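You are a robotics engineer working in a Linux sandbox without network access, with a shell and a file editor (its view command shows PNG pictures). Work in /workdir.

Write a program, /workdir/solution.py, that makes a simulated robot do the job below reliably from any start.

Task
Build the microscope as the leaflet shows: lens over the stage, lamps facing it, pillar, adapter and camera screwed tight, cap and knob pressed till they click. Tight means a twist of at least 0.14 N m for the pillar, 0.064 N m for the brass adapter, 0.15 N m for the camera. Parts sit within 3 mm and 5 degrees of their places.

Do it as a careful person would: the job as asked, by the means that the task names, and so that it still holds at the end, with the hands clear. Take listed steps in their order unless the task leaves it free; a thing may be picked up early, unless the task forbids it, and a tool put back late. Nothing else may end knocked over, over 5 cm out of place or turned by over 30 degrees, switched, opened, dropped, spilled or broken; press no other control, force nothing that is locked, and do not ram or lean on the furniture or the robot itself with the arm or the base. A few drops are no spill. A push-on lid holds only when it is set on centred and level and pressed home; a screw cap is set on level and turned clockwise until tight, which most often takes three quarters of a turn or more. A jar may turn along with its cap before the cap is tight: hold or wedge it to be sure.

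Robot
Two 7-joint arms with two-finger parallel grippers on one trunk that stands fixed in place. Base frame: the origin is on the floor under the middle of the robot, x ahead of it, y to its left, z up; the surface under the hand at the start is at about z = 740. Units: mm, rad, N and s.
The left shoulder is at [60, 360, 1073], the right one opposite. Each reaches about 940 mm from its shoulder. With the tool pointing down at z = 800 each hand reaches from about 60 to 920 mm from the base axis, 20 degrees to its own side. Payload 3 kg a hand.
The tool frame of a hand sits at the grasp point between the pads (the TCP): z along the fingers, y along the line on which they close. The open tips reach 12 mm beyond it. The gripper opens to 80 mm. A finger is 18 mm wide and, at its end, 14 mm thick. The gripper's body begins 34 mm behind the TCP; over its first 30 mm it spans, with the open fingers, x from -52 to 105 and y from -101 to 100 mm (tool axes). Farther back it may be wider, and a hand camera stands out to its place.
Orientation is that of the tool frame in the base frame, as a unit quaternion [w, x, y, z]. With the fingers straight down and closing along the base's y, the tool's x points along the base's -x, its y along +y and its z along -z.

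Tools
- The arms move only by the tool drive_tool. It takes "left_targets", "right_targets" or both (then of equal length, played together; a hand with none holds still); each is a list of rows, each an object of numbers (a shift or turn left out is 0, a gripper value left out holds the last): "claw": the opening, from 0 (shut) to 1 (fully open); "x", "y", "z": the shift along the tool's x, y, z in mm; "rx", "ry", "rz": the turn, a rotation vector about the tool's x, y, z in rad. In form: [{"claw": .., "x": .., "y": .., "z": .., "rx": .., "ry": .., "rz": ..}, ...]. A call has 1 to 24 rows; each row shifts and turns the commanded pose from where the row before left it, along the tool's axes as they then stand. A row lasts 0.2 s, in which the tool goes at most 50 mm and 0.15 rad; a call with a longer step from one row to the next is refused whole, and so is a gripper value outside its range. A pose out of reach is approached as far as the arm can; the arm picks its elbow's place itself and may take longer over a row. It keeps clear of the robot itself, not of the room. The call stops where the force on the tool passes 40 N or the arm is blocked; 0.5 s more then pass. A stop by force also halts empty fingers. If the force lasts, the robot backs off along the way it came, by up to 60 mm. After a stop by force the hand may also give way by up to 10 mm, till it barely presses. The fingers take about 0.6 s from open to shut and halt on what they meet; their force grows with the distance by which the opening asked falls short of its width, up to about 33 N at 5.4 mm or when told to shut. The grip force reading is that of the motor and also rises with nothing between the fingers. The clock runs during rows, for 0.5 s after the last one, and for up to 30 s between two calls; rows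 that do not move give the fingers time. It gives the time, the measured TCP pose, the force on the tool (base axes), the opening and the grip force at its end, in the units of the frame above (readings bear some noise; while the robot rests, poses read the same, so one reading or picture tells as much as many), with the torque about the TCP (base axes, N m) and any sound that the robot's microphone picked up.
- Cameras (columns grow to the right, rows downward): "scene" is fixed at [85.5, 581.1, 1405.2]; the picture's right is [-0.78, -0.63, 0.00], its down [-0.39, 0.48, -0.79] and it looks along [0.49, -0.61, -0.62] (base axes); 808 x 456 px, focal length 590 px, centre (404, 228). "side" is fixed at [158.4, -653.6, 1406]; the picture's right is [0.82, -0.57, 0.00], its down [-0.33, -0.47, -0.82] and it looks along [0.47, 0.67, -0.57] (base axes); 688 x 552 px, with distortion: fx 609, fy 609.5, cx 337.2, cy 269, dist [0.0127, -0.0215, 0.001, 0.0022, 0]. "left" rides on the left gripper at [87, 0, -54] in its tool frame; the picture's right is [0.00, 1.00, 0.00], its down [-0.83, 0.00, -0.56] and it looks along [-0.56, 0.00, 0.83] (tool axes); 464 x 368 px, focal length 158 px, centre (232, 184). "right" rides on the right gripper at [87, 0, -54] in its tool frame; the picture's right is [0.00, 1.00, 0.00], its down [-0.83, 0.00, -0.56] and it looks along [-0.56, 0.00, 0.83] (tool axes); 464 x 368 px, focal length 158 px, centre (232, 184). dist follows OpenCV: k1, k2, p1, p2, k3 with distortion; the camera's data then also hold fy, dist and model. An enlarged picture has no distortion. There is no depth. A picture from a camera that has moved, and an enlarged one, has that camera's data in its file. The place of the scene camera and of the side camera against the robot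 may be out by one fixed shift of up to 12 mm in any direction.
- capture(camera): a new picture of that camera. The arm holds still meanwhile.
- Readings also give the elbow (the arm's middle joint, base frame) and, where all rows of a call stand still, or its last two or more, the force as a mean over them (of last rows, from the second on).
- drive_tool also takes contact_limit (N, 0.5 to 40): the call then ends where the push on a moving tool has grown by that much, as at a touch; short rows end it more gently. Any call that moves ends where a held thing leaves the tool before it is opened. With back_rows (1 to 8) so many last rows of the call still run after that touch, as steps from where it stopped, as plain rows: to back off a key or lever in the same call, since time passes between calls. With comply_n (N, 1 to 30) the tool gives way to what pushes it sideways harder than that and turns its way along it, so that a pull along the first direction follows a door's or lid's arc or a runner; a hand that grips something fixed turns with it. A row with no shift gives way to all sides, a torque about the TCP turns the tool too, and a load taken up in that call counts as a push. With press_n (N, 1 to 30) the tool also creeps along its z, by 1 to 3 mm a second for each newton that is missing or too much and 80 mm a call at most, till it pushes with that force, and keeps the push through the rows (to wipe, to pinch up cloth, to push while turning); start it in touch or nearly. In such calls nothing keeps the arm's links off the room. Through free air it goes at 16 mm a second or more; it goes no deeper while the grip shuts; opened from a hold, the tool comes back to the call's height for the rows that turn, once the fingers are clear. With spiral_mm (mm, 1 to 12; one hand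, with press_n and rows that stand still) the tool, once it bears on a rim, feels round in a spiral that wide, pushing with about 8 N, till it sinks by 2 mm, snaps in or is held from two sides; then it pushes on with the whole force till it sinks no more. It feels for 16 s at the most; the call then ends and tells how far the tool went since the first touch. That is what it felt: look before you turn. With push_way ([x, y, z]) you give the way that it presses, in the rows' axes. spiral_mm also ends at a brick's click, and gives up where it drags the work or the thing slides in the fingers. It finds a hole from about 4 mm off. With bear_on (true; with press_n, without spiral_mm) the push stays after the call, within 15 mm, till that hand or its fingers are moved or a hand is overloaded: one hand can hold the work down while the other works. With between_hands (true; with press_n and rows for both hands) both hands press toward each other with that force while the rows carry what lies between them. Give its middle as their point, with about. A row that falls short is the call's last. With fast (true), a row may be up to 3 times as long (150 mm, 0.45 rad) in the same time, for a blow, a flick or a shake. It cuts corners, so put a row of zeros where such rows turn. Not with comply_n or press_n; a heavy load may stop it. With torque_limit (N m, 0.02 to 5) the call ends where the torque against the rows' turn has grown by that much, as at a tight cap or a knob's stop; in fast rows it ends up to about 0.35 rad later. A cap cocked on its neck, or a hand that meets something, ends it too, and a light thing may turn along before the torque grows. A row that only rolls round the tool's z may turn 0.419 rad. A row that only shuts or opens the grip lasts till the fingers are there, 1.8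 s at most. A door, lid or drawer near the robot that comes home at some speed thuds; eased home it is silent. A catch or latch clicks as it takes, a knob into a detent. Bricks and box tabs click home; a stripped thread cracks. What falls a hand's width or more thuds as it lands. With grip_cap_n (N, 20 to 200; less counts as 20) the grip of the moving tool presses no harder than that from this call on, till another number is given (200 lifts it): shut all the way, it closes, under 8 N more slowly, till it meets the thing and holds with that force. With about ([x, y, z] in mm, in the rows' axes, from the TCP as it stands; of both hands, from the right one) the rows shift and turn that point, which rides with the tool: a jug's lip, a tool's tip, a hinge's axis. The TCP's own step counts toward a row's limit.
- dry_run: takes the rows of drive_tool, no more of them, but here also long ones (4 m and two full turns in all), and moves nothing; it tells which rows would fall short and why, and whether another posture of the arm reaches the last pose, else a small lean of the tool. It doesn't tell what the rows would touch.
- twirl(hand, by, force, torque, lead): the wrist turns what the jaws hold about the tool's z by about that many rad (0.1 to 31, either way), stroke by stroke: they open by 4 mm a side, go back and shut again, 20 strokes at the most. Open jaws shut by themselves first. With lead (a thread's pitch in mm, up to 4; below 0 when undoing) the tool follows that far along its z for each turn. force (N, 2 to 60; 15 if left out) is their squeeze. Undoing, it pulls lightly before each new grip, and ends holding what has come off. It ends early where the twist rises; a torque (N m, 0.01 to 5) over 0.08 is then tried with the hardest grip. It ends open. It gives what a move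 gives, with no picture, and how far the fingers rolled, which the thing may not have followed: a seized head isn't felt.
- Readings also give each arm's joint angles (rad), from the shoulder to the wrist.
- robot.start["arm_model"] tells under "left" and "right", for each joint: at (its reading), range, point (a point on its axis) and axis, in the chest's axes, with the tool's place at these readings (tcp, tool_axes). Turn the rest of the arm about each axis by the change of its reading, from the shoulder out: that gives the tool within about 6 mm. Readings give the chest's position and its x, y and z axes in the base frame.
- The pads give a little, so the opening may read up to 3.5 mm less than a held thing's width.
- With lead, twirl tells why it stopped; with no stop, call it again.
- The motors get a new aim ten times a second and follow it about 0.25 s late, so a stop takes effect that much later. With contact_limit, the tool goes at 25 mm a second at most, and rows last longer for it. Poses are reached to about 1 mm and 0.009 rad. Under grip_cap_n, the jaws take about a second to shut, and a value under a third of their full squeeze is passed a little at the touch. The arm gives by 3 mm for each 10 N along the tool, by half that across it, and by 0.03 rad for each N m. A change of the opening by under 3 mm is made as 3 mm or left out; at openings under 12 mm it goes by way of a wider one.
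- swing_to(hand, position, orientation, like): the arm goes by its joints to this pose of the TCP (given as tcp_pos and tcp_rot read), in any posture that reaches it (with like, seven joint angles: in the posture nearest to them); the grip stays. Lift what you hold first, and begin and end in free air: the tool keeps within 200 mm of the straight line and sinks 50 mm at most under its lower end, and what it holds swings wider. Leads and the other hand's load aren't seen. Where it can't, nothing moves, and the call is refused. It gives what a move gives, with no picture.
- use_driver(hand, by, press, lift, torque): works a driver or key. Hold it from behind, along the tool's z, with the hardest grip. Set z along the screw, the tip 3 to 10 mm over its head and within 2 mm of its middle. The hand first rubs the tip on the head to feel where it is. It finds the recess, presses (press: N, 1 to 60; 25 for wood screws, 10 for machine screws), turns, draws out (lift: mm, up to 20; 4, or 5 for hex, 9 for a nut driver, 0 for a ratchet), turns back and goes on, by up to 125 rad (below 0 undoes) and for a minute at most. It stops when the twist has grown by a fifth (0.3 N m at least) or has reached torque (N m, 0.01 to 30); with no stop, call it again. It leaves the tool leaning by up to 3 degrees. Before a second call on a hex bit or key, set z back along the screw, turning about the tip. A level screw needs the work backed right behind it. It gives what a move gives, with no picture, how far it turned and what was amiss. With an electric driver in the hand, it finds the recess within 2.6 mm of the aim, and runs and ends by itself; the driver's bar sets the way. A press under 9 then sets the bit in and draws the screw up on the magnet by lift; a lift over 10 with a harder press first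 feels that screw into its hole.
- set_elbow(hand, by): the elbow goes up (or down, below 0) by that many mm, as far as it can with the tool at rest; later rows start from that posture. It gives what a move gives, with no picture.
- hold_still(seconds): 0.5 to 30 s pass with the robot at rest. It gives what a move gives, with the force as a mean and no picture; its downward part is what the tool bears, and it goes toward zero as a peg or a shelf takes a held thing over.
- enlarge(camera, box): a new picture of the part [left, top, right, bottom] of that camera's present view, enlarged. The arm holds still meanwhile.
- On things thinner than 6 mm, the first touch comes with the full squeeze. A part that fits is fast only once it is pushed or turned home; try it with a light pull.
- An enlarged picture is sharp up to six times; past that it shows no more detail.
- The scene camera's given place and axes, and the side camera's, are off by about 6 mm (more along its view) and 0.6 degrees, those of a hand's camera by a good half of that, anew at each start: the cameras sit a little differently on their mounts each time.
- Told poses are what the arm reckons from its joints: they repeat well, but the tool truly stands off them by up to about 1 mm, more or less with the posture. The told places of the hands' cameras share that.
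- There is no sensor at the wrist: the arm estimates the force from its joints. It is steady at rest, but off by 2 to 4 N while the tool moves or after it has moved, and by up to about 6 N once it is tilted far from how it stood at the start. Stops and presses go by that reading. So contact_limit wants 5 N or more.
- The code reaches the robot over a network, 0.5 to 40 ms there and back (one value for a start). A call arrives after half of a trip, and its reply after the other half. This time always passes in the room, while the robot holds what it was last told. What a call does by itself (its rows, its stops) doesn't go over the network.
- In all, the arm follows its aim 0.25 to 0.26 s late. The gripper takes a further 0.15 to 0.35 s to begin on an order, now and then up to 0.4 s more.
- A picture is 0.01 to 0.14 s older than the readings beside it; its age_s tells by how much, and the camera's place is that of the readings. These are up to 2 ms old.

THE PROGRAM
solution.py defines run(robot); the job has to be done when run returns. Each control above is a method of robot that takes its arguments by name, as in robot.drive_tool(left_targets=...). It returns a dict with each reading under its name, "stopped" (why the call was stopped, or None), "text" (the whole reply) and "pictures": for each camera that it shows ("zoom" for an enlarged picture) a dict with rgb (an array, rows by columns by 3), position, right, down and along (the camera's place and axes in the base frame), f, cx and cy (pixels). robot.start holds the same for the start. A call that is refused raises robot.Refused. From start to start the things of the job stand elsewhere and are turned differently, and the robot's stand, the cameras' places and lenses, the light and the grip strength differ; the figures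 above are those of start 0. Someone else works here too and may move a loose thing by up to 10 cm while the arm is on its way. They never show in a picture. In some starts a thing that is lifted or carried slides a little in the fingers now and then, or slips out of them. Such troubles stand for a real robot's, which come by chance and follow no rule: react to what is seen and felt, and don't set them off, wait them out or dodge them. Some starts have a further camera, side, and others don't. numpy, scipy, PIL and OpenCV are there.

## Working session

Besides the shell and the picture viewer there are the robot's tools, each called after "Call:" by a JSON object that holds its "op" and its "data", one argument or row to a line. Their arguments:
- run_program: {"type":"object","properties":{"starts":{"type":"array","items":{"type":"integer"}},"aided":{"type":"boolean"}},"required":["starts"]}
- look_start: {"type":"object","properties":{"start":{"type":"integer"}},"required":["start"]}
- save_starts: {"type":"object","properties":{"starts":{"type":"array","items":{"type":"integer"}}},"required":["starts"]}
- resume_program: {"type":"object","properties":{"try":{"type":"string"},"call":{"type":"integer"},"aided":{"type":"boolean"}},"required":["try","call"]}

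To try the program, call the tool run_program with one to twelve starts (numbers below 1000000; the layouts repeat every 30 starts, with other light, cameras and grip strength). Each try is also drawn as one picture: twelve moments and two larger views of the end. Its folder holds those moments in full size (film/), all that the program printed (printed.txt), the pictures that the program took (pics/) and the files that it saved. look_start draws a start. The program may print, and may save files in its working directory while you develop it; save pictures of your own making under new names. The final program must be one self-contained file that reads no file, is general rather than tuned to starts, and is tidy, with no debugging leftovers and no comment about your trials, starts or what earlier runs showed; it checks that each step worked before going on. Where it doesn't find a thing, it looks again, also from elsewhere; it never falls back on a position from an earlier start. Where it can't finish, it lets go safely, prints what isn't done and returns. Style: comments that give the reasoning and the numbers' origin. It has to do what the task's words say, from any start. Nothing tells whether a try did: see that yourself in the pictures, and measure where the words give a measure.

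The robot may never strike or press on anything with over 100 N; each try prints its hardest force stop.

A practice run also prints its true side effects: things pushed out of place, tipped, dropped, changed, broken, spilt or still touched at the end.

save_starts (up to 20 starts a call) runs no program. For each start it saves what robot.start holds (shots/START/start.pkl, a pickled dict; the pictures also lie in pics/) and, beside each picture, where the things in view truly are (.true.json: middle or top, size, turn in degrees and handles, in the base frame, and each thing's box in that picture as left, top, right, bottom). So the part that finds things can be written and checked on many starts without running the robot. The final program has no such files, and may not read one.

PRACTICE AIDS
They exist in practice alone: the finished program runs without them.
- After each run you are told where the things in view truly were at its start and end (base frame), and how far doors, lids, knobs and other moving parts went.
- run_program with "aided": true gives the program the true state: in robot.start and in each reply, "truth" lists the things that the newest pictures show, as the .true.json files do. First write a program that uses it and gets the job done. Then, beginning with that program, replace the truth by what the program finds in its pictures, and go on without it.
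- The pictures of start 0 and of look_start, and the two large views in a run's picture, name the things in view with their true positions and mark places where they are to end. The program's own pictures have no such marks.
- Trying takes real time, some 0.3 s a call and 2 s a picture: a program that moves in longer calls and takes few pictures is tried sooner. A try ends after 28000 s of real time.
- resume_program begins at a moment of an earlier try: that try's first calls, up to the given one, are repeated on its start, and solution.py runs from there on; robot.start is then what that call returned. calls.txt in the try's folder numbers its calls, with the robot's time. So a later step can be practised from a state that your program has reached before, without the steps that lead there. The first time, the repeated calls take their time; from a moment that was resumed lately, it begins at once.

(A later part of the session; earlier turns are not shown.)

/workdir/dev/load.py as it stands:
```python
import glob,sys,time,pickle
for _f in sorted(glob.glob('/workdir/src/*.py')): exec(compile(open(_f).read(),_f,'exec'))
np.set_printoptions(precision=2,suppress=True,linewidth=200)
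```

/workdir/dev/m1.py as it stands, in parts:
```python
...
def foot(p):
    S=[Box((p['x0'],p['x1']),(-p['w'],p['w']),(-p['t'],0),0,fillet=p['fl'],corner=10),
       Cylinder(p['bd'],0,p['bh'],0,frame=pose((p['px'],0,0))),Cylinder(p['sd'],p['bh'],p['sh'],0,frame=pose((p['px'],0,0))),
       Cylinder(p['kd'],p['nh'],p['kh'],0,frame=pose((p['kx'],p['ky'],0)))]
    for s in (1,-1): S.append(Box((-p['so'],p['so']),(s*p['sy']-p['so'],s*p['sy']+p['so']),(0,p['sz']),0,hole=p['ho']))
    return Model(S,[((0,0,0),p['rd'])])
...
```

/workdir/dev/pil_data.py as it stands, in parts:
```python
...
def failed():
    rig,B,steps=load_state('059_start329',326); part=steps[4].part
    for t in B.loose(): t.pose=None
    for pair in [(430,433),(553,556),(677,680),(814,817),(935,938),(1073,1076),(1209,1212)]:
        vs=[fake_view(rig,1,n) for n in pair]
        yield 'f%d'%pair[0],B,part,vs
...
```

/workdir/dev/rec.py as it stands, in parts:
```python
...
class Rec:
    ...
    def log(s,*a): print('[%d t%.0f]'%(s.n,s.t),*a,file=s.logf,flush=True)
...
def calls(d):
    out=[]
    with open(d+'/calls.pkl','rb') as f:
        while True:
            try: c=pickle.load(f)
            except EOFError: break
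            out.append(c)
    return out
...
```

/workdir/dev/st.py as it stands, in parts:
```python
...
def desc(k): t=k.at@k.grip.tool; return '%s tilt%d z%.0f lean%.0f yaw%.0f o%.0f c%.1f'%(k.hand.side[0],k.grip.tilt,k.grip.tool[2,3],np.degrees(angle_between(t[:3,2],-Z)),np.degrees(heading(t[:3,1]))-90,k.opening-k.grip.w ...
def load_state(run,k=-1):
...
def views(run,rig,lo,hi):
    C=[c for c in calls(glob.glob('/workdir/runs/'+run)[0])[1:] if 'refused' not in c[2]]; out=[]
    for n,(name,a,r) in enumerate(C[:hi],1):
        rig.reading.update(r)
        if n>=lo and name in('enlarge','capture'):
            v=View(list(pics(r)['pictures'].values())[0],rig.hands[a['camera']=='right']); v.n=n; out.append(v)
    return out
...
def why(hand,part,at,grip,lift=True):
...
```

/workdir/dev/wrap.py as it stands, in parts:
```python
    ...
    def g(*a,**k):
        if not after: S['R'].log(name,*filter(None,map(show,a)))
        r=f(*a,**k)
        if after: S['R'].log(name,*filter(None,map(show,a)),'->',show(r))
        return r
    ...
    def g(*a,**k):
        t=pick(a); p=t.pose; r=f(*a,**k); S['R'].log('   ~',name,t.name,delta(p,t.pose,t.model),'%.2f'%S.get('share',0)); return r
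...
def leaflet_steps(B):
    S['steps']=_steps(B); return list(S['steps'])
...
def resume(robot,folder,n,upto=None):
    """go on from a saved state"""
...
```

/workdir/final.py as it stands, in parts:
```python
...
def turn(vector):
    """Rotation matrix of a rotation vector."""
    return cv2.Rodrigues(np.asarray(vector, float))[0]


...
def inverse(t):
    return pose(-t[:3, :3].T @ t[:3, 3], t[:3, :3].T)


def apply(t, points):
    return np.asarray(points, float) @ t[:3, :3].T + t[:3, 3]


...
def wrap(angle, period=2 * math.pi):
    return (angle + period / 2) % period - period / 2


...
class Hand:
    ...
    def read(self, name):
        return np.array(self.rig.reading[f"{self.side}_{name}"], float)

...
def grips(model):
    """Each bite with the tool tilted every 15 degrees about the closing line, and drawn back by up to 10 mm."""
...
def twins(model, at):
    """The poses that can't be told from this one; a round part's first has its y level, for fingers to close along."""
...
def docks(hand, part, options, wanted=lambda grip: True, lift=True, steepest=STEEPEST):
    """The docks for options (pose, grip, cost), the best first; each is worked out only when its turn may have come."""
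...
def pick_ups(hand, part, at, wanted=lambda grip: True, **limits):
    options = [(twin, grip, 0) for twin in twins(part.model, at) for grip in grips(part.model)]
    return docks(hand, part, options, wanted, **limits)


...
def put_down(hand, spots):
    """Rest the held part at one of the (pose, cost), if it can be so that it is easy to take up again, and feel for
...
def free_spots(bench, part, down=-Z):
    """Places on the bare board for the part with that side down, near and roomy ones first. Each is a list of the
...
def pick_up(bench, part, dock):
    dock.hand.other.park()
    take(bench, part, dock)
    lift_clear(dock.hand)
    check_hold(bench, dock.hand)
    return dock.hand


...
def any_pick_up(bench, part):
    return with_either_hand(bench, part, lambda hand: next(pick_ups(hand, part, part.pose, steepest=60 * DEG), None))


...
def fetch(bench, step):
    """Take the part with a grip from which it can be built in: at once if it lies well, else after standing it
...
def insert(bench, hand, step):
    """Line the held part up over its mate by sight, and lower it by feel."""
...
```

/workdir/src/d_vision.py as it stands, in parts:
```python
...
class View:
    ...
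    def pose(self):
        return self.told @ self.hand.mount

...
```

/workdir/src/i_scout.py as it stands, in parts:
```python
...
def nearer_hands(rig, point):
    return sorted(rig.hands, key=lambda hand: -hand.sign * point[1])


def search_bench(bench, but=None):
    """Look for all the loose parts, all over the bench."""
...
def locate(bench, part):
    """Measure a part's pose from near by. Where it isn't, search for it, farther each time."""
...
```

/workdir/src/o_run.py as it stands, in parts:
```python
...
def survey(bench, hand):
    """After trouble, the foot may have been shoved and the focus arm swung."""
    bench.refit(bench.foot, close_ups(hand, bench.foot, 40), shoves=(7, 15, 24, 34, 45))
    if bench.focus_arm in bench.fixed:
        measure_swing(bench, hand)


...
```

View /workdir/runs/060_start329/film.png

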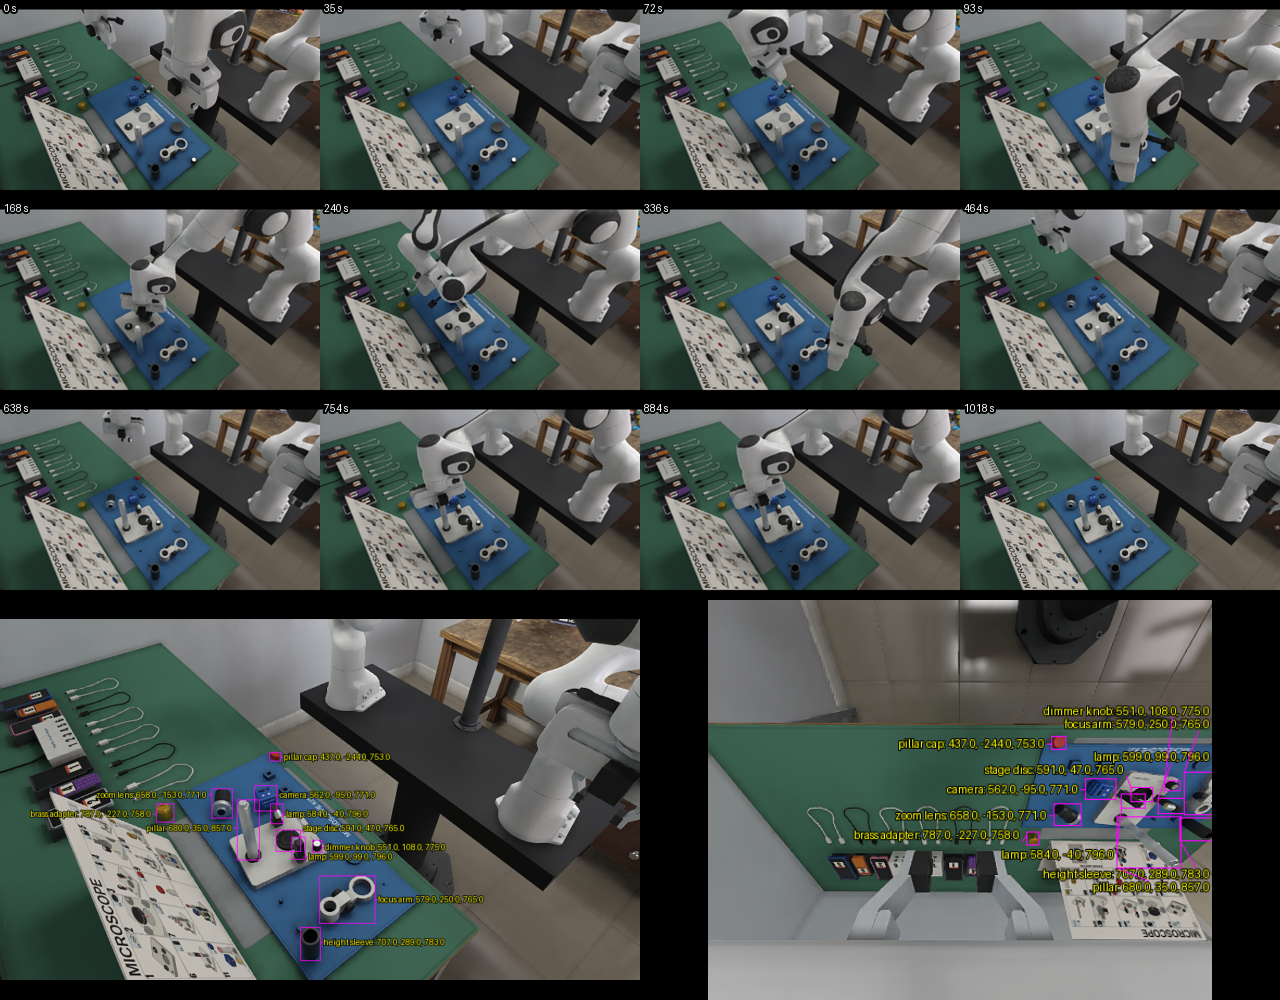

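```bash
cd /workdir; python3 - <<'E'
import glob,re
L=[l.split() for l in open('runs/058_start329/calls.txt') if l[0].isdigit()]
en=[(int(l[0]),l[1]) for l in L if l[3] in('enlarge',)]
P=sorted(int(f.split('/')[-1].split('_')[0]) for f in glob.glob('runs/058_start329/pics/*_zoom.png'))
print(len(en),len(P),len(L)); print([e for e in en if 330<e[0]<640]); print([p for p in P if 330<p<640]); print(P[:10],P[-3:],en[:10],en[-3:])
E
head -3 runs/058_start329/calls.txt; ls runs/058_start329/pics | grep -v zoom | grep png | tr '\n' ' '
```

```text
254 254 1372
[(341, '466.6'), (344, '471.6'), (350, '482.8'), (353, '487.8'), (358, '496.1'), (365, '504.9'), (369, '509.9'), (372, '514.2'), (375, '517.9'), (378, '521.6'), (381, '524.7'), (387, '535.3'), (390, '539.6'), (394, '546.6'), (401, '555.7'), (405, '560.8'), (410, '566.4'), (423, '587.2'), (424, '587.3'), (427, '593.4'), (431, '598.3'), (432, '598.3'), (433, '600.7'), (436, '602.7'), (437, '602.8'), (441, '609.8'), (442, '609.9'), (445, '614.3'), (449, '619.2'), (450, '619.3'), (464, '683.8'), (465, '683.9'), (469, '691.4'), (470, '691.4'), (471, '693.5'), (494, '773.0'), (497, '777.2'), (503, '785.4'), (506, '789.6'), (511, '797.0'), (518, '805.6'), (521, '809.6'), (525, '814.8'), (526, '814.9'), (540, '879.2'), (544, '884.3'), (545, '884.4'), (559, '948.4'), (563, '953.3'), (564, '953.4'), (578, '1017.7'), (582, '1023.5'), (583, '1023.5'), (597, '1087.9'), (611, '1107.4'), (614, '1111.6'), (620, '1121.1'), (623, '1126.0'), (627, '1132.6'), (634, '1141.2'), (637, '1144.1')]
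[335, 341, 348, 382, 385, 391, 394, 400, 407, 411, 414, 418, 421, 424, 430, 433, 438, 445, 449, 454, 468, 469, 472, 476, 477, 478, 481, 482, 487, 488, 491, 495, 496, 512, 513, 517, 518, 519, 544, 547, 553, 556, 562, 569, 572, 576, 577, 593, 597, 598, 613, 617, 618, 633, 637, 638]
[14, 18, 19, 24, 27, 31, 34, 38, 42, 45] [1424, 1425, 1439] [(12, '15.3'), (15, '18.6'), (16, '18.6'), (20, '23.5'), (23, '27.3'), (26, '30.4'), (29, '33.5'), (32, '36.6'), (35, '40.6'), (38, '43.0')] [(1347, '3303.0'), (1348, '3303.1'), (1362, '3367.4')]
1 1.9 s swing_to
2 2.8 s swing_to
3 4.2 s swing_to
000_left.png 000_right.png 000_scene.png 000_side.png 006_left.png 011_right.png 
```

```bash
cd /workdir; grep -n "" runs/059_start329/calls.txt | sed -n 322,330p; cat > solution.py <<'E'
exec(open('/workdir/dev/wrap.py').read())
_restore=restore
def restore(B,st):
    _restore(B,st); survey(B,B.rig.hands[0]); search_bench(B)
    steps=leaflet_steps(B); step=steps[4]; part=step.part; log=S['R'].log
    locate(B,part)
    spots=[(at,0.05*i) for i,spot in enumerate(free_spots(B,part,X)[:30]) for at in spot]
    done=False
    for hand in nearer_hands(B.rig,part.middle):
        for dock in itertools.islice(pick_ups(hand,part,part.pose,lambda g:abs(g.tilt)>=40 and not g.lengthwise),40):
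            if next(docks(hand,part,[(at,dock.grip,c) for at,c in spots]),None):
                put_down(pick_up(B,part,dock),spots); done=True; break
        if done: break
    log('STAGED lying',done); locate(B,part); log('axis',part.pose[:3,2])
    part.pose=part.pose@pose(170*Z,turn(X*math.pi))
    log('STAGED flipped belief')
    try:
        hand=fetch(B,step); log('fetched',hand.side,part.pose[:3,2]); insert(B,hand,step); log('INSERTED')
    except Trouble as t: log('Trouble',t)
def run(robot): resume(robot,'059_start329',326,5)
E
```

```text
322:322 450.1 s hold_still
323:323 450.1 s enlarge
324:324 453.9 s swing_to
325:325 455.1 s hold_still
326:326 455.1 s enlarge
327:327 459.6 s swing_to
328:328 461.0 s swing_to
329:329 463.9 s swing_to
330:330 465.0 s swing_to
```

Call:
{"op": "resume_program", "data": {
  "try": "059_start329",
  "call": 326
}}

```text
start 329: the program ran to its end; ended at 1353 s after 397 calls; force stops 0; side effects: none; picture: runs/061_start329/film.png
truly, at the start (base frame, mm): stage disc middle [493.0, 175.0, 761.0], turned -90.0 degrees; lamp middle [441.0, -112.0, 757.0], turned 95.0 degrees; lamp middle [724.0, -291.0, 770.0], turned -177.0 degrees; height sleeve middle [707.0, 289.0, 783.0], turned 103.0 degrees; focus arm middle [579.0, 250.0, 765.0], turned -90.0 degrees; zoom lens middle [790.0, 88.0, 773.0], turned 128.0 degrees; dimmer knob middle [547.0, 338.0, 756.0], turned -142.0 degrees; pillar middle [693.0, 165.0, 837.0], turned -90.0 degrees; pillar cap middle [438.0, -244.0, 753.0], turned -138.0 degrees; brass adapter middle [787.0, -227.0, 758.0], turned -8.0 degrees; camera middle [562.0, -95.0, 771.0], turned 167.0 degrees; white charging lead middle [717.0, -360.0, 742.0]; microscope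 foot middle [608.0, 35.0, 764.0], turned -90.0 degrees; small flat plug middle [816.0, -334.0, 744.0], turned -90.0 degrees; microscope work board middle [593.0, 35.0, 751.0], turned -90.0 degrees; wide plug middle [817.0, -386.0, 744.0], turned -90.0 degrees
truly, at the end (base frame, mm): stage disc middle [580.0, 35.0, 765.0], turned -43.0 degrees; lamp middle [580.0, 88.0, 796.0], turned -90.0 degrees; lamp middle [580.0, -17.0, 796.0], turned 90.0 degrees; height sleeve middle [707.0, 289.0, 783.0], turned 103.0 degrees; focus arm middle [579.0, 250.0, 765.0], turned -90.0 degrees; zoom lens middle [695.0, -167.0, 771.0], turned -87.0 degrees; dimmer knob middle [532.0, 89.0, 775.0], turned 24.0 degrees; pillar middle [520.0, 18.0, 777.0], turned 90.0 degrees; pillar cap middle [438.0, -243.0, 753.0], turned -137.0 degrees; brass adapter middle [787.0, -227.0, 758.0], turned -8.0 degrees; camera middle [568.0, -185.0, 771.0], turned 90.0 degrees
```

```bash
cd /workdir; cp final.py solution.py; grep -vE "push|TRUE|  !|glance" runs/061_start329/log.txt | cut -c1-170 | head -90
```

```text
[0 t0] survey l
[9 t469]    ~ refit foot [ 0.2 -0.2  0.1] [-0. -0.  0.] 0.82
[9 t469] search_bench
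[69 t556] locate pillar [693.4 165.6 837.2] t0 -> 
[69 t556] take pillar [693.4 165.6 837.2] t0 l tilt45 z156 lean45 yaw-30 o14 c0.2
[83 t578]    ~ check_hold pillar [ 0.1  0.6 -1.5] [ 0.1  0.4 -0. ] 0.79
[83 t578] put_down l
[84 t580] REFUSED swing_to it found no way there; nothing moved
[132 t622] STAGED lying True
[138 t630] locate pillar [460.3  48.4 761.2] t90 -> 
[138 t630] axis [-0.02  1.   -0.  ]
[138 t630] STAGED flipped belief
[138 t630] take pillar [460.4  40.4 761.2] t90 l tilt60 z156 lean33 yaw-89 o14 c0.0
[150 t648]    ~ check_hold pillar [  4.9  -3.9 -15.2] [-10.8   0.2  -3. ] 0.72
[150 t648] put_down l
[173 t682] locate pillar [458.5 104.8 761.3] t90 -> 
[173 t682] take pillar [458.5 104.8 761.3] t90 l tilt-60 z98 lean30 yaw-90 o14 c0.1
[185 t698]    ~ check_hold pillar [ 4.2  6.7 -0.3] [-6.  -0.7  3.7] 0.70
[185 t698] put_down l
[203 t728] search_around pillar [461.5 103.9 851.6] t0
[218 t751] locate pillar [520.6  18.4 777.7] t96 -> 
[218 t751] make_room pillar [520.6  18.4 777.7] t96
[227 t795] locate camera [562.3 -94.7 771. ] t1 -> 
[227 t795] take camera [562.3 -94.7 771. ] t1 r tilt0 z37 lean1 yaw77 o14 c0.0
[238 t811]    ~ check_hold camera [ 0.2  0.9 -0.3] [ 0.9 -0.2 -0.1] 0.71
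[238 t811] lay_aside r
[238 t811] put_down r
[255 t838] locate pillar [521.2  18.  778. ] t96 -> 
[255 t838] make_room pillar [521.2  18.  778. ] t96
[264 t882] locate lens [ 680.7 -146.3  770.4] t85 -> 
[264 t882] take lens [ 680.7 -146.3  770.4] t85 r tilt-90 z63 lean5 yaw-1 o14 c0.0
[275 t898]    ~ check_hold lens [ 0.7 -0.   0.7] [-0.  -0.3  0.1] 0.84
[275 t898] lay_aside r
[275 t898] put_down r
[292 t924] locate pillar [520.7  17.8 777.8] t96 -> 
[292 t924] make_room pillar [520.7  17.8 777.8] t96
[292 t924] Trouble there is no way to take the pillar
[292 t924] ===== pillar cpu415
[298 t961] locate pillar [521.4  17.9 778.3] t96 -> 
[298 t961] make_room pillar [521.4  17.9 778.3] t96
[298 t961] Trouble: there is no way to take the pillar.
[298 t961] ===== pillar cpu511
[298 t961] survey l
[304 t998]    ~ refit foot [-0.   0.2 -0. ] [ 0. -0. -0.] 0.85
[310 t1006] locate pillar [520.9  17.9 778.1] t96 -> 
[310 t1006] make_room pillar [520.9  17.9 778.1] t96
[310 t1006] Trouble: there is no way to take the pillar.
[310 t1006] ===== pillar cpu622
[310 t1006] survey l
[316 t1043]    ~ refit foot [ 0. -0.  0.] [-0. -0. -0.] 0.87
[322 t1051] locate pillar [520.9  17.8 778. ] t96 -> 
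[322 t1051] make_room pillar [520.9  17.8 778. ] t96
[322 t1051] Trouble: there is no way to take the pillar.
[322 t1051] ===== pillar cpu725
[322 t1051] survey l
[328 t1088]    ~ refit foot [-0.   0.1  0.1] [-0. -0.  0.] 0.86
[334 t1096] locate pillar [520.8  18.  778.3] t96 -> 
[334 t1096] make_room pillar [520.8  18.  778.3] t96
[334 t1096] Trouble: there is no way to take the pillar.
[334 t1096] ===== pillar cpu823
[334 t1096] survey l
[340 t1134]    ~ refit foot [ 0.1  0.1 -0.1] [ 0. -0. -0.] 0.84
[346 t1141] locate pillar [520.1  18.3 778.1] t96 -> 
[346 t1141] make_room pillar [520.1  18.3 778.1] t96
[346 t1141] Trouble: there is no way to take the pillar.
[346 t1141] ===== pillar cpu920
[346 t1141] survey l
[352 t1178]    ~ refit foot [-0.2 -0.4 -0. ] [-0. -0.  0.] 0.85
[358 t1185] locate pillar [520.9  18.  778. ] t96 -> 
[358 t1185] make_room pillar [520.9  18.  778. ] t96
[358 t1185] Trouble: there is no way to take the pillar.
[358 t1185] ===== pillar cpu1020
[358 t1185] survey l
[364 t1223]    ~ refit foot [ 0.   0.2 -0. ] [-0. -0.  0.] 0.84
[370 t1230] locate pillar [520.7  18.1 778.1] t96 -> 
[370 t1230] make_room pillar [520.7  18.1 778.1] t96
[370 t1230] Trouble: there is no way to take the pillar.
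[370 t1230] ===== pillar cpu1118
[370 t1230] survey l
[376 t1267]    ~ refit foot [ 0.1 -0.1  0. ] [-0. -0. -0.] 0.85
[382 t1274] locate pillar [520.6  18.  778.2] t96 -> 
[382 t1274] make_room pillar [520.6  18.  778.2] t96
[382 t1274] Trouble: there is no way to take the pillar.
[382 t1274] ===== pillar cpu1222
[382 t1274] survey l
[388 t1312]    ~ refit foot [ 0.1  0.  -0. ] [0. 0. 0.] 0.83
[394 t1319] locate pillar [520.7  18.  778.1] t96 -> 
[394 t1319] make_room pillar [520.7  18.  778.1] t96
[394 t1319] Trouble: there is no way to take the pillar.
[396 t1353] end
```

View /workdir/runs/061_start329/film.png

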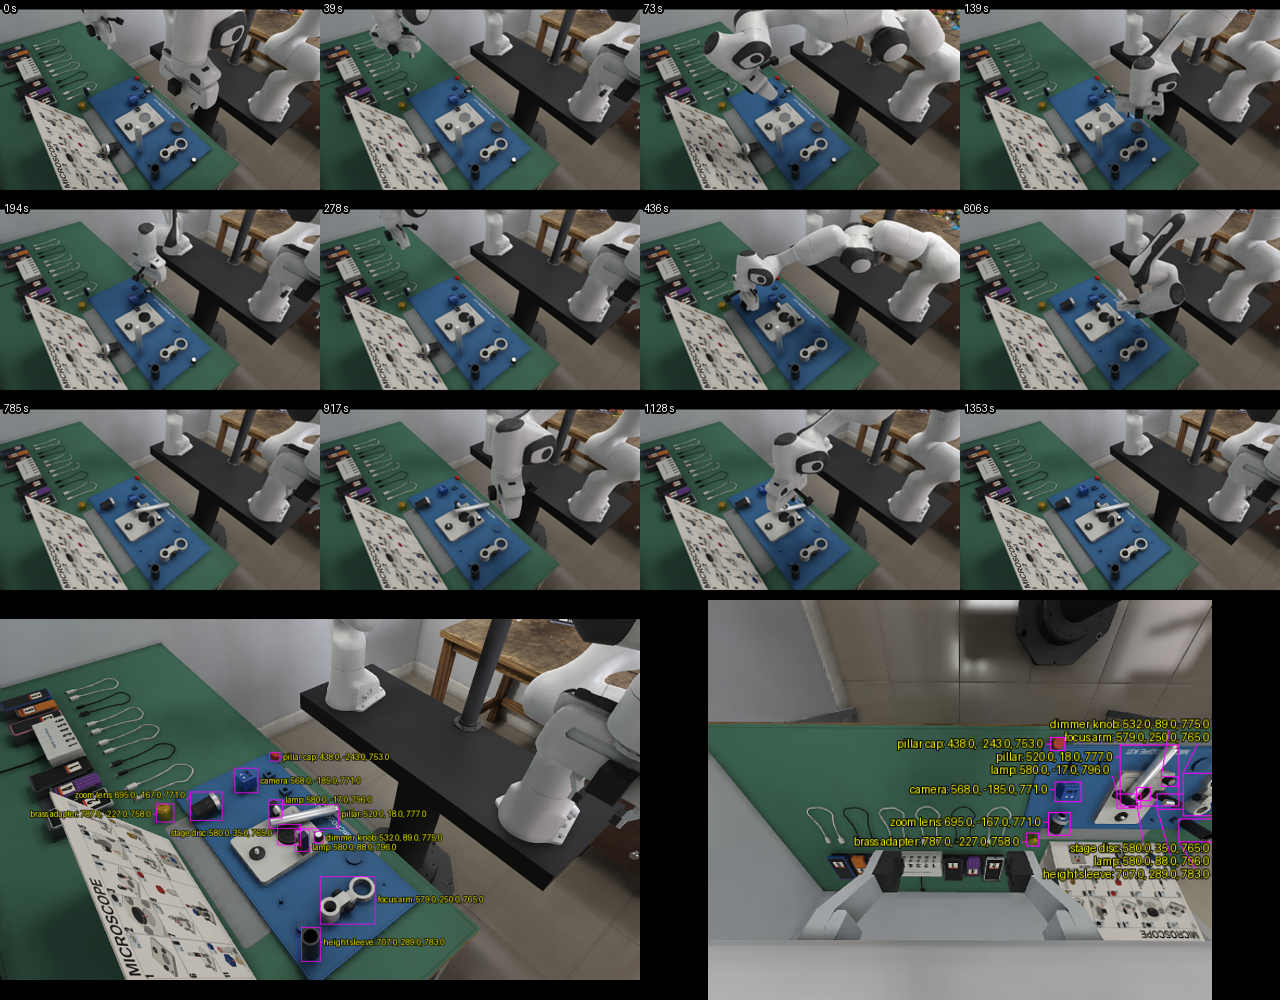

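```bash
cd /workdir; cat src/j_grips.py; python3 dev/cl.py 061_start329 173 204 | cut -c1-190
```

```text
# ----------------------------------------------------------------------------
# Grips, and the ways to and from them
# ----------------------------------------------------------------------------

# Where each part can be taken: a point between the pads, the width there, the yaws of the closing line, and the tilts
# with which it can be built in from there. Most parts go in from straight above, so that they can be pressed and
# turned. A lamp only drops in and may be held aslant; the sleeve is held from the side, as the pillar passes through.
# The focus arm would lock on the pillar if it were pushed at its ring, so it is put on by its collar or its knobs.
ASLANT = range(-75, 76, 15)
BITES = {
    DISC: [((0, 0, 8), 58, [0], [0])],
    KNOB: [((0, 0, 11), 21.7, [0], [0])],
    PILLAR: [((0, 0, 151), 25, [0], [0]), ((0, 0, 95), 25, [0], [])],
    SLEEVE: [((0, 0, 60), 36, [0], [-90, -75, 75, 90]), ((0, 0, 25), 36, [0], [])],
    FOCUS_ARM: [((0, 0, 20), 42, [0, 180], [0]), ((-37, 0, 16), 52, [0, 180], [30, 45]),
                ((-PILLAR_X - 24.2, 0, 9), 8.5, [90, 270], [])],
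    CAP: [((0, 0, 10), 30, [0], [0])],
    LENS: [((0, 0, 63), 50, [0], [0]), ((0, 0, 40), 39.8, [0], []), ((0, 0, 22), 39.8, [0], [])],
    ADAPTER: [((0, 0, 19), 34, [0], [0]), ((0, 0, 6), 34, [0], [])],
    CAMERA: [((0, 0, 32), 44, [0], [0]), ((0, 0, 19), 44, [0], [])],
    LAMP: [((0, 0, 50), 17.5, [0, 180], ASLANT), ((0, 0, 23), 17.5, [0, 90, 180, 270], ASLANT)]}
# Bites from end to end, for when a part lies with its side against something: a point between the pads, and the length.
LENGTHWISE = {LAMP: ((0, 0, 30.5), 61), SLEEVE: ((10, 0, 35), 70), LENS: ((0, 0, 36.5), 73), ADAPTER: ((3, 0, 18), 36),
              KNOB: ((0, 0, 8.5), 17), CAP: ((3, 0, 7), 14), CAMERA: ((0, 0, 23), 46), DISC: ((10, 0, 5.5), 11)}
LEAST_ROOM = 0.8  # between the open fingers and anything else; they have to reach to a millimetre from the ground
STEEPEST = 80 * DEG  # beyond this lean of the tool the wrist meets the table
STEEP = 35 * DEG     # up to this lean a pick-up is easy


class Grip:
    """A way to hold a part: the tool's pose in the part's frame."""

    def __init__(self, tool, width, tilt=0, cost=0.0, builds=False):
        self.lengthwise = abs(tool[2, 1]) > 0.7
        self.tool, self.width, self.tilt, self.builds = tool, width, tilt, builds
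        self.cost = cost + 0.5 * self.lengthwise  # so held, a part can only be laid down again
        self.stands = abs(tilt) <= 60 and not self.lengthwise  # so held, it can be stood upright on the board


@functools.lru_cache(maxsize=None)
def grips(model):
    """Each bite with the tool tilted every 15 degrees about the closing line, and drawn back by up to 10 mm."""
    found, all_round = [], range(-165, 181, 15)
    bites = [(pose(point), *rest, all_round) for point, *rest in BITES[model]]
    if model in LENGTHWISE:  # for a round part one tilt stands for all
        point, length = LENGTHWISE[model]
        bites.append((pose(point, turn(Y * 90 * DEG)), length, [90, 270], [], [0] if model.round else all_round))
    for frame, width, yaws, building, tilts in bites:
        _, hand, wanted = hand_shape(round(width + 2))
        for yaw, tilt, back in itertools.product(yaws, tilts, (0, 2.5, 5, 7.5, 10)):
            tool = frame @ pose(rotation=tool_axes(yaw * DEG, tilt * DEG)) @ pose(-back * Z)
            if (model.distance(apply(tool, hand)) - wanted).min() > 0:
                found.append(Grip(tool, width, tilt, 0.04 * abs(back - 4), tilt in building))
    return found


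def twins(model, at):
    """The poses that can't be told from this one; a round part's first has its y level, for fingers to close along."""
    spins = [0.0]
    if model.round:
        spins = heading(at[2]) * (abs(at[2, 2]) < 0.99) + np.arange(0, 360, 15) * DEG
    return [at @ pose(model.middle, turn(Z * spin) @ same) @ pose(-model.middle)
            for same in model.alike for spin in spins]


class Dock:
    """A hand at a part. Its straight ways out, empty and loaded, end at a (pose, posture) in free air."""

    def __init__(self, hand, at, grip, opening, posture, empty, loaded, cost):
        self.hand, self.at, self.grip, self.opening, self.posture, self.cost = hand, at, grip, opening, posture, cost
        self.empty, self.loaded = [way and (way[0][-1], way[1][-1]) for way in (empty, loaded)]


def find_dock(hand, part, at, grip, lift=True, also=()):
    """The dock for a part at a pose, or None if there is no room or no reach. The other hand is taken to be away."""
    tool, things = at @ grip.tool, hand.rig.known(but=[part]) + list(also)
    if any(np.less(pose_gap(tool, failed), (12, 0.4)).all() for failed in hand.mishaps):
        return None
    for spare in (14, 8):
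        opening = min(grip.width + spare, FULL_OPENING)
        room, higher = hand.room([tool, shifted(tool, 8 * Z)], things, opening)
        if room >= LEAST_ROOM:
            break
    if room < LEAST_ROOM or hand.room([tool], things, grip.width)[0] < LEAST_ROOM:
        return None
    with_part, load = things + [Thing(part.name, part.model, at)], (part.model, inverse(grip.tool))
    up = at[:3, 2] if at[2, 2] > math.cos(5 * DEG) else Z  # a seat may lean a little
    for posture in hand.arm.solve([tool])[0]:
        if hand.arm_room([posture], things)[0] < 0:
            continue
        empty = (hand.way_out(tool, posture, -tool[:3, 2], with_part, opening)
                 or hand.way_out(tool, posture, Z, with_part, opening))
        loaded = empty and lift and hand.way_out(tool, posture, up, things, grip.width, load)
        if empty and (loaded or not lift):
            # The ground is always near, so the room to the sides is judged a little higher up.
            cost = hand.arm.strain(posture) + 0.25 * max(0, 9 - higher) + 0.1 * (14 - spare)
            return Dock(hand, at, grip, opening, posture, empty, loaded, cost)
    return None


def docks(hand, part, options, wanted=lambda grip: True, lift=True, steepest=STEEPEST):
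    """The docks for options (pose, grip, cost), the best first; each is worked out only when its turn may have come."""
    tools = np.reshape([at @ grip.tool for at, grip, _ in options], (-1, 4, 4))
    leans, widths = np.arccos(np.clip(-tools[:, 2, 2], -1, 1)), np.array([grip.width for _, grip, _ in options])
    hopeful = leans < steepest
    for width in set(widths[hopeful]):  # a few of the hand's points rule most of them out at little cost
        some, (_, points, room) = hopeful & (widths == width), hand_shape(round(min(width + 8, FULL_OPENING)))
        hopeful[some] = room_left(points[::23], room[::23], tools[some], hand.rig.known(but=[part])) >= LEAST_ROOM - 1
    queue = [(cost + grip.cost + 0.8 * leans[i] + 0.2 * (1 - tools[i, 1, 1]), i, None)
             for i, (_, grip, cost) in enumerate(options) if hopeful[i]]
    heapq.heapify(queue)
    while queue:
        cost, i, dock = heapq.heappop(queue)
        if dock:
            yield dock
        elif wanted(options[i][1]):
            dock = find_dock(hand, part, *options[i][:2], lift)
            if dock:
                heapq.heappush(queue, (cost + max(0, dock.cost - 0.15), i, dock))


def pick_ups(hand, part, at, wanted=lambda grip: True, **limits):
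    options = [(twin, grip, 0) for twin in twins(part.model, at) for grip in grips(part.model)]
    return docks(hand, part, options, wanted, **limits)
174 drive l 1 claw0.49 | [474.7 134.5 864.9] yaw-15 ax [ -4.3 -16.4] F [-0. -0. -0.] T0.23 w39.0  
175 swing l 0  | [457.9 141.4 814. ] yaw0 ax [  0.2 -28.9] F [0. 0. 1.] T0.34 w39.0  
176 hold_ l 0  | [458.  141.4 814.2] yaw0 ax [  0.2 -28.9] F [-0.  0.  0.] T0.34 w39.0  
178 drive l 1 x0.08 y0.15 z0.17 | [458.  141.4 814.1] yaw0 ax [  0.2 -28.9] F [-0.  0.  0.] T0.33 w39.0  
179 drive l 2 z56 conta=8.0 | [458.4 113.  765.2] yaw0 ax [  0.2 -28.9] F [ 0. -1.  1.] T0.14 w39.0  
180 drive l 5 claw1.32 | [458.4 112.9 765.2] yaw0 ax [  0.2 -28.9] F [-0. -0.  1.] T0.14 w24.5  
181 drive l 2 x-5.01 z-8.65 | [458.6 113.9 774.7] yaw0 ax [  0.1 -28.9] F [ 0. -0. -2.] T-0.19 w24.5  
182 drive l 2 x-23.14 z-39.97 | [458.3 113.2 820.8] yaw0 ax [  0.  -28.9] F [ 0. -1. -2.] T0.02 w24.5  
183 hold_ l 0  | [458.2 113.2 821.2] yaw0 ax [  0.2 -28.9] F [-0. -1. -2.] T0.05 w24.5  
186 swing l 0  | [458.5 112.5 931.2] yaw0 ax [  0.1 -28.9] F [-0. -1. -3.] T0.04 w24.5  
187 swing l 0  | [443.   39.3 889.8] yaw38 ax [-41.6  -2.5] F [-1.  3. -3.] T0.41 w24.5  
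188 swing l 0  | [463.5  98.  870.9] yaw61 ax [-46.3  24.2] F [-1.  4. -2.] T0.22 w24.5  
189 drive l 5 x-21.84 y1.55 z9.83 conta=8.0 | [463.4  98.1 852.9] yaw61 ax [-46.3  24.2] F [-1.  5.  0.] T0.55 w24.5 row  the force on the tool changed b
190 drive l 2 x-0.05 y0.19 z-0.14 | [463.5  98.1 852.9] yaw61 ax [-46.3  24.2] F [-1.  5. -0.] T0.56 w24.5  
191 drive l 3 claw0.92 | [463.7  98.1 852.8] yaw61 ax [-46.3  24.2] F [-1.  4. -1.] T0.51 w28.0  
192 hold_ l 0  | [463.6  98.1 852.8] yaw61 ax [-46.3  24.2] F [-1.  4. -1.] T0.52 w28.0  
193 drive l 1 claw0.49 | [463.7  98.1 852.8] yaw61 ax [-46.3  24.2] F [-1.  4. -1.] T0.53 w39.0  
194 drive l 3 z-56 | [508.2  74.8 876.3] yaw61 ax [-46.3  24.2] F [-2.  4. -1.] T0.28 w39.0  
195 swing l 0  | [472.7  52.3 968.9] yaw97 ax [-10.6  20.4] F [-0.  2.  0.] T-0.21 w39.0  
196 swing l 0  | [ 405.2   71.1 1005.7] yaw120 ax [14.7  8.2] F [ 0. -2.  0.] T0.17 w39.0  
197 swing l 0  | [405.1  71.1 956.5] yaw120 ax [14.8  8.6] F [ 1. -2.  1.] T0.26 w39.0  
198 hold_ l 0  | [405.1  70.9 956. ] yaw120 ax [14.6  8.4] F [ 0. -2.  1.] T0.31 w39.0  
200 swing l 0  | [ 405.4   70.4 1006. ] yaw120 ax [14.6  8.4] F [ 0. -2.  1.] T0.02 w39.0  
201 swing l 0  | [477.6 167.  956.5] yaw-15 ax [ -4.2 -16.3] F [ 0. -0. -0.] T0.03 w39.0  
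202 hold_ l 0  | [477.6 167.  956.5] yaw-15 ax [ -4.3 -16.3] F [ 0.  0. -0.] T0.02 w39.0  
204 swing l 0  | [438.  171.6 987.2] yaw19 ax [-2.6  7.6] F [0. 0. 1.] T0.00 w39.0  
```

```bash
cd /workdir; sed -n 140,314p src/f_hand.py; grep -vE "push|TRUE|  !|glance" runs/048_start266/log.txt | sed -n '/pillar slipped/,/lower . pillar/p' | cut -c1-150
```

```text
        path = np.array([shifted(tool, unit(way) * d) for d in distances])
        room = self.room(path, things, opening, load)
        free = np.flatnonzero(room >= FREE_AIR + 3)
        if not len(free) or room[:free[0] + 1].min() < min(room[0] - 0.7, 1.5):
            return None
        path = path[:free[0] + 1]
        postures = self.arm.follow(posture, path)
        if postures is None:
            return None
        arm_room = self.arm_room(postures, things)
        return (path, postures) if arm_room.min() > min(arm_room[0] - 3, 0) else None

    # ---- Moves

    def _order(self, control, aim, **arguments):
        """Send a move and keep track of where the robot aims. Raises on the stops that nobody asked for."""
        start, leant = self.pose, self.leaning
        reply = self.rig.call(control, **arguments)
        stop, self.leaning = reply["stopped"] or "", "leant on" in reply["text"]
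        self.aim = self.pose if stop or "press_n" in arguments else aim
        if self.held and ("left the tool" in stop or self.width < 0.5 * self.dock.grip.width):
            raise self.lose()
        if self.leaning and not leant:  # the way that it came is the only one known to be free
            self.mishaps.append(self.dock.at @ self.dock.grip.tool if self.held else self.pose)
            way = (start - self.pose)[:3, 3]
            self.move(shifted(self.pose, unit(way) * min(np.linalg.norm(way), 30)), step=10)
            raise Trouble(f"the {self.side} arm touched something")
        if "passed its limit" in stop or "blocked" in stop:
            raise Bump(f"the {self.side} hand ran into something")
        gap, twist = pose_gap(self.pose, self.aim)  # a firm push bends a stretched arm by over 20 mm
        if gap > 35 or "out of reach" in reply["text"] and (gap > 4 or twist > 0.05):
            self.aim = self.pose
            raise Trouble(f"the {self.side} hand fell {gap:.0f} mm short of its aim")
        return stop

    def lose(self):
        part, self.held = self.held, None
        part.astray = True
        return Trouble(f"the {part.name} slipped out of the {self.side} hand")

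    def drive(self, rows, aim, **options):
        return self._order("drive_tool", aim, **{f"{self.side}_targets": rows}, **options)

    def follow(self, path, **options):
        """Pass through poses that lie a row apart. Gives the reason if a limit ended the move."""
        for first in range(0, len(path), ROWS):
            poses = [self.aim, *path[first:first + ROWS]]
            steps = [inverse(a) @ b for a, b in zip(poses, poses[1:])]
            numbers = [np.r_[step[:3, 3], turn_vector(step[:3, :3])].round(5).tolist() for step in steps]
            rows = [dict(zip(("x", "y", "z", "rx", "ry", "rz"), row)) for row in numbers]
            stop = self.drive(rows, poses[-1], **options)
            if stop:
                return stop
        return ""

    def move(self, goal, step=ROW_SHIFT, linger=0, **options):
        """Go straight to a pose, and stay there for some rows."""
        start = self.aim
        shift, spin = goal[:3, 3] - start[:3, 3], turn_vector(start[:3, :3].T @ goal[:3, :3])
        count = max(1, math.ceil(np.linalg.norm(shift) / step), math.ceil(np.linalg.norm(spin) / ROW_TURN))

        def between(share):
            return pose(start[:3, 3] + share * shift, start[:3, :3] @ turn(share * spin))

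        stop = self.follow([between(min(1, (i + 1) / count)) for i in range(count + linger)], **options)
        if "row's line" in stop:  # after a touch the robot aims at the nearest point of its way
            self.aim = between((self.aim[:3, 3] - start[:3, 3]) @ shift / max(shift @ shift, 1e-6))
        return stop

    def grip(self, *openings):
        """Pass through openings. A knock of the fingers only halts them, and they would go on with the next move."""
        rows = [{"claw": float(np.clip(opening / FULL_OPENING, 0, 1))} for opening in openings]
        for _ in range(2):
            with contextlib.suppress(Bump):
                return self.drive(rows, self.aim)
            rows = rows[-1:]
        self.drive([{"claw": min(1.0, (self.width + 8) / FULL_OPENING)}], self.aim)
        raise Trouble(f"the {self.side} hand's fingers are blocked")

    def shut_on(self, width):
        """Shut in the least steps that the gripper makes, so that the first finger to touch doesn't knock the part."""
        self.grip(*[width + step for step in (6, 3, 0, -3) if width + step < self.width - 2], 0)

    def release(self, opening):
        """What is left of the arm's spring kicks the part, so it is kept caged between the pads for a moment."""
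        width, self.held = self.width, None
        self.grip(width - 3, width, width + 3)
        self.rig.rest()
        self.grip(max(opening, width + 6))

    def swing(self, tool, posture):
        quaternion = np.roll(Rotation.from_matrix(tool[:3, :3]).as_quat(), 1)
        self._order("swing_to", tool, hand=self.side, position=tool[:3, 3].tolist(), orientation=quaternion.tolist(),
                    like=posture.tolist())

    def back_off(self, first=Z):
        """Leave a tight place in a straight line, the given way if that is clear."""
        things, back = self.obstacles(), -self.aim[:3, 2]
        for way in (first, Z, back, Z + back, Z - X, -X, Z + Y, Z - Y, Y, -Y):
            found = np.linalg.norm(way) > 0.1 and self.way_out(self.aim, self.posture, way, things, load=self.load)
            if found:
                if len(found[0]) > 1:
                    self.move(found[0][-1], step=25)
                return
        self.move(shifted(self.aim, unit(first) * 60), step=10, contact_limit=10)

    def _leg(self, a, b, things, slack):
        """The way between two postures with all joints in step, as (poses, postures, room); None if it isn't clear."""
        postures = np.linspace(a, b, 3 + int(np.abs(b - a).max() / 0.05))
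        tools = self.arm.forward(postures)[0]
        if self.arm_room(postures, things).min() < slack[1]:
            return None
        room = self.room(tools, things, load=self.load)
        return (tools, postures, room) if room.min() >= slack[0] else None

    def _route(self, goal):
        """Clear legs to a posture, by A* over raised copies of both ends and random postures near them."""
        things, ends = self.obstacles(), np.array([self.posture, goal])
        tools = self.arm.forward(ends)[0]
        slack = (min(FREE_AIR - 5, self.room(tools, things, load=self.load).min() - 2),
                 min(10, self.arm_room(ends, things).min() - 5))
        stops = list(ends) + [self.parked()[1]]
        for tool, posture in zip(tools, ends):
            for way in (Z, Z - X):
                raised = self.arm.follow(posture, [shifted(tool, way * d) for d in (50, 110, 190)])
                stops += [] if raised is None else list(raised)
        for extra in (0, 40):
            blend = self.rig.random.uniform(size=(extra, 1))
            noise = self.rig.random.normal(size=(extra, 7)) * 0.35 - 0.25 * np.eye(7)[1]
            stops += list(np.clip(blend * ends[0] + (1 - blend) * ends[1] + noise, self.arm.low, self.arm.high))
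            queue, reached = [(0.0, 0.0, 0, 0)], {}
            while queue and 1 not in reached:
                _, cost, stop, before = heapq.heappop(queue)
                leg = stop not in reached and (stop == 0 or self._leg(stops[before], stops[stop], things, slack))
                if leg:
                    reached[stop] = reached[before] + [leg] if stop else []
                    for i, posture in enumerate(stops):
                        so_far = cost + np.linalg.norm(posture - stops[stop]) + 0.2
                        heapq.heappush(queue, (so_far + np.linalg.norm(goal - posture), so_far, i, stop))
            if 1 in reached:
                return reached[1]
        raise Trouble(f"no clear way for the {self.side} arm")

    def travel(self, tool, posture):
        """Go through free air to a pose, in swings so short that a straight path would be clear as well."""
        self.back_off()
        swings = []
        for tools, postures, room in self._route(posture):
            places, first = tools[:, :3, 3], 0
            while first < len(places) - 1:
                last = len(places) - 1
                while last > first + 1:
                    chord = np.linspace(places[first], places[last], last - first + 1)
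                    bulge = np.linalg.norm(places[first:last + 1] - chord, axis=1)
                    if (bulge < 0.7 * room[first:last + 1]).all():
                        break
                    last -= 1
                swings.append((tools[first + 1:last + 1], postures[last]))
                first = last
        swings[-1][0][-1] = tool  # the arm model is good to a millimetre only
        for tools, goal in swings:
            try:
                self.swing(tools[-1], goal)
            except Refusal:
                for waypoint in tools:
                    self.move(waypoint)

    @functools.lru_cache(maxsize=None)
    def parked(self):
        tool = pose(PARKING[self.side], tool_axes(0))
        return tool, self.arm.solve([tool])[0][0]

    def park(self):
        if pose_gap(self.pose, self.parked()[0])[0] > 20:
            self.travel(*self.parked())
[563 t784] Trouble: the pillar slipped out of the left hand.
[563 t784] ===== pillar cpu117
[563 t784] survey l
[569 t792]    ~ refit foot [-0.4 -0.6 -0. ] [-0. -0.  0.] 0.80
[569 t792] search_around pillar [670.8  35.5 900.7] t0
[584 t813] locate pillar [679.3 162.6 767.9] t96 -> 
[584 t813] take pillar [679.3 162.6 767.9] t96 l tilt60 z98 lean36 yaw-239 o14 c0.1
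[595 t828]    ~ check_hold pillar [0.6 0.2 0.1] [-0.  -0.1  0.1] 0.88
[595 t828] put_down l
[595 t828] REFUSED swing_to it found no way there; nothing moved
[682 t901] locate pillar [621.3 175.4 837.1] t0 -> 
[682 t901] take pillar [621.3 175.4 837.1] t0 l tilt0 z156 lean0 yaw4 o14 c0.0
[693 t918]    ~ check_hold pillar [ 0.2 -0.2  0.4] [ 0.1 -0.1  0. ] 0.80
[693 t918] insert l pillar [621.6 174.6 868.9] t0
[696 t921]    ~ check_hold pillar [ 0.1 -0.1 -0.3] [ 0.  -0.   0.1] 0.86
[700 t926]    ~ check_hold pillar [-0.1  0.3  0.5] [-0.  -0.   0.4] 0.84
[701 t926]    ~ refit foot [ 0.9 -0.6  0. ] [-0. -0. -0.] 0.88
[703 t929] lower l pillar [670.5  35.2 863.7] t0 6.00 -> 1.00
```

```bash
cd /workdir; ls runs/061_start329 | grep state | tr '\n' ' '; cat > /tmp/t5.py <<'E'
exec(open('/workdir/dev/st.py').read())
rig,B,steps=load_state('061_start329',310); part=steps[4].part
print(part.middle,part.pose[:3,2],apply(inverse(B.foot.pose),apply(part.pose,[0*Z,178*Z])))
for z in (20,35,50,65,80,95,110,125,140,151,160):
    BITES[PILLAR]=[((0,0,z),25,[0],[])]; grips.cache_clear(); t=time.time()
    d=any_pick_up(B,part); print(z,d and desc(d),'%.1fs'%(time.time()-t), '' if d or z not in (95,151) else collections.Counter(why(rig.hands[0],part,twins(PILLAR,part.pose)[k],g) for k in (0,12) for g in grips(PILLAR) if (twins(PILLAR,part.pose)[k]@g.tool)[2,2]<-0.5).most_common(6),flush=True)
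E
OMP_NUM_THREADS=1 timeout 280 python3 /tmp/t5.py; python3 - <<'E'
import sys; sys.path.insert(0,'/workdir/dev')
exec(open('/workdir/dev/st.py').read())
from PIL import Image
rig,B,steps=load_state('061_start329',310)
vs=views('061_start329',rig,176,219)
print([v.n for v in vs])
W=Image.new('RGB',(464*4,368*3))
for k,v in enumerate(vs[:12]): W.paste(Image.fromarray(v.rgb),((k%4)*464,(k//4)*368))
W.save('/tmp/m.png')
E
```

```text
state_0292.pkl state_0298.pkl state_0310.pkl state_0322.pkl state_0334.pkl state_0346.pkl state_0358.pkl state_0370.pkl state_0382.pkl [520.88  17.91 778.06] [-0.95  0.29 -0.1 ] [[  25.7   -43.01   22.35]
 [-143.94    7.73    4.15]]
20 None 0.1s 
35 None 0.1s 
50 None 1.7s 
65 None 1.7s 
80 None 3.7s 
95 None 4.7s [('loaded', 20), ('room lamp -0.9', 2), ('room foot -0.2', 2), ('room foot -1.8', 2), ('room foot 0.6', 2), ('room foot -0.3', 2)]
110 None 9.4s 
125 None 19.7s 
140 None 21.7s 
151 None 21.3s [('loaded', 49), ('room lamp -6.0', 1), ('room lamp -5.6', 1), ('room lamp -4.8', 1), ('room lamp -5.4', 1), ('room lamp -5.9', 1)]
160 None 20.9s 
[177, 184, 185, 199, 203, 206, 209, 212, 215, 218]
```

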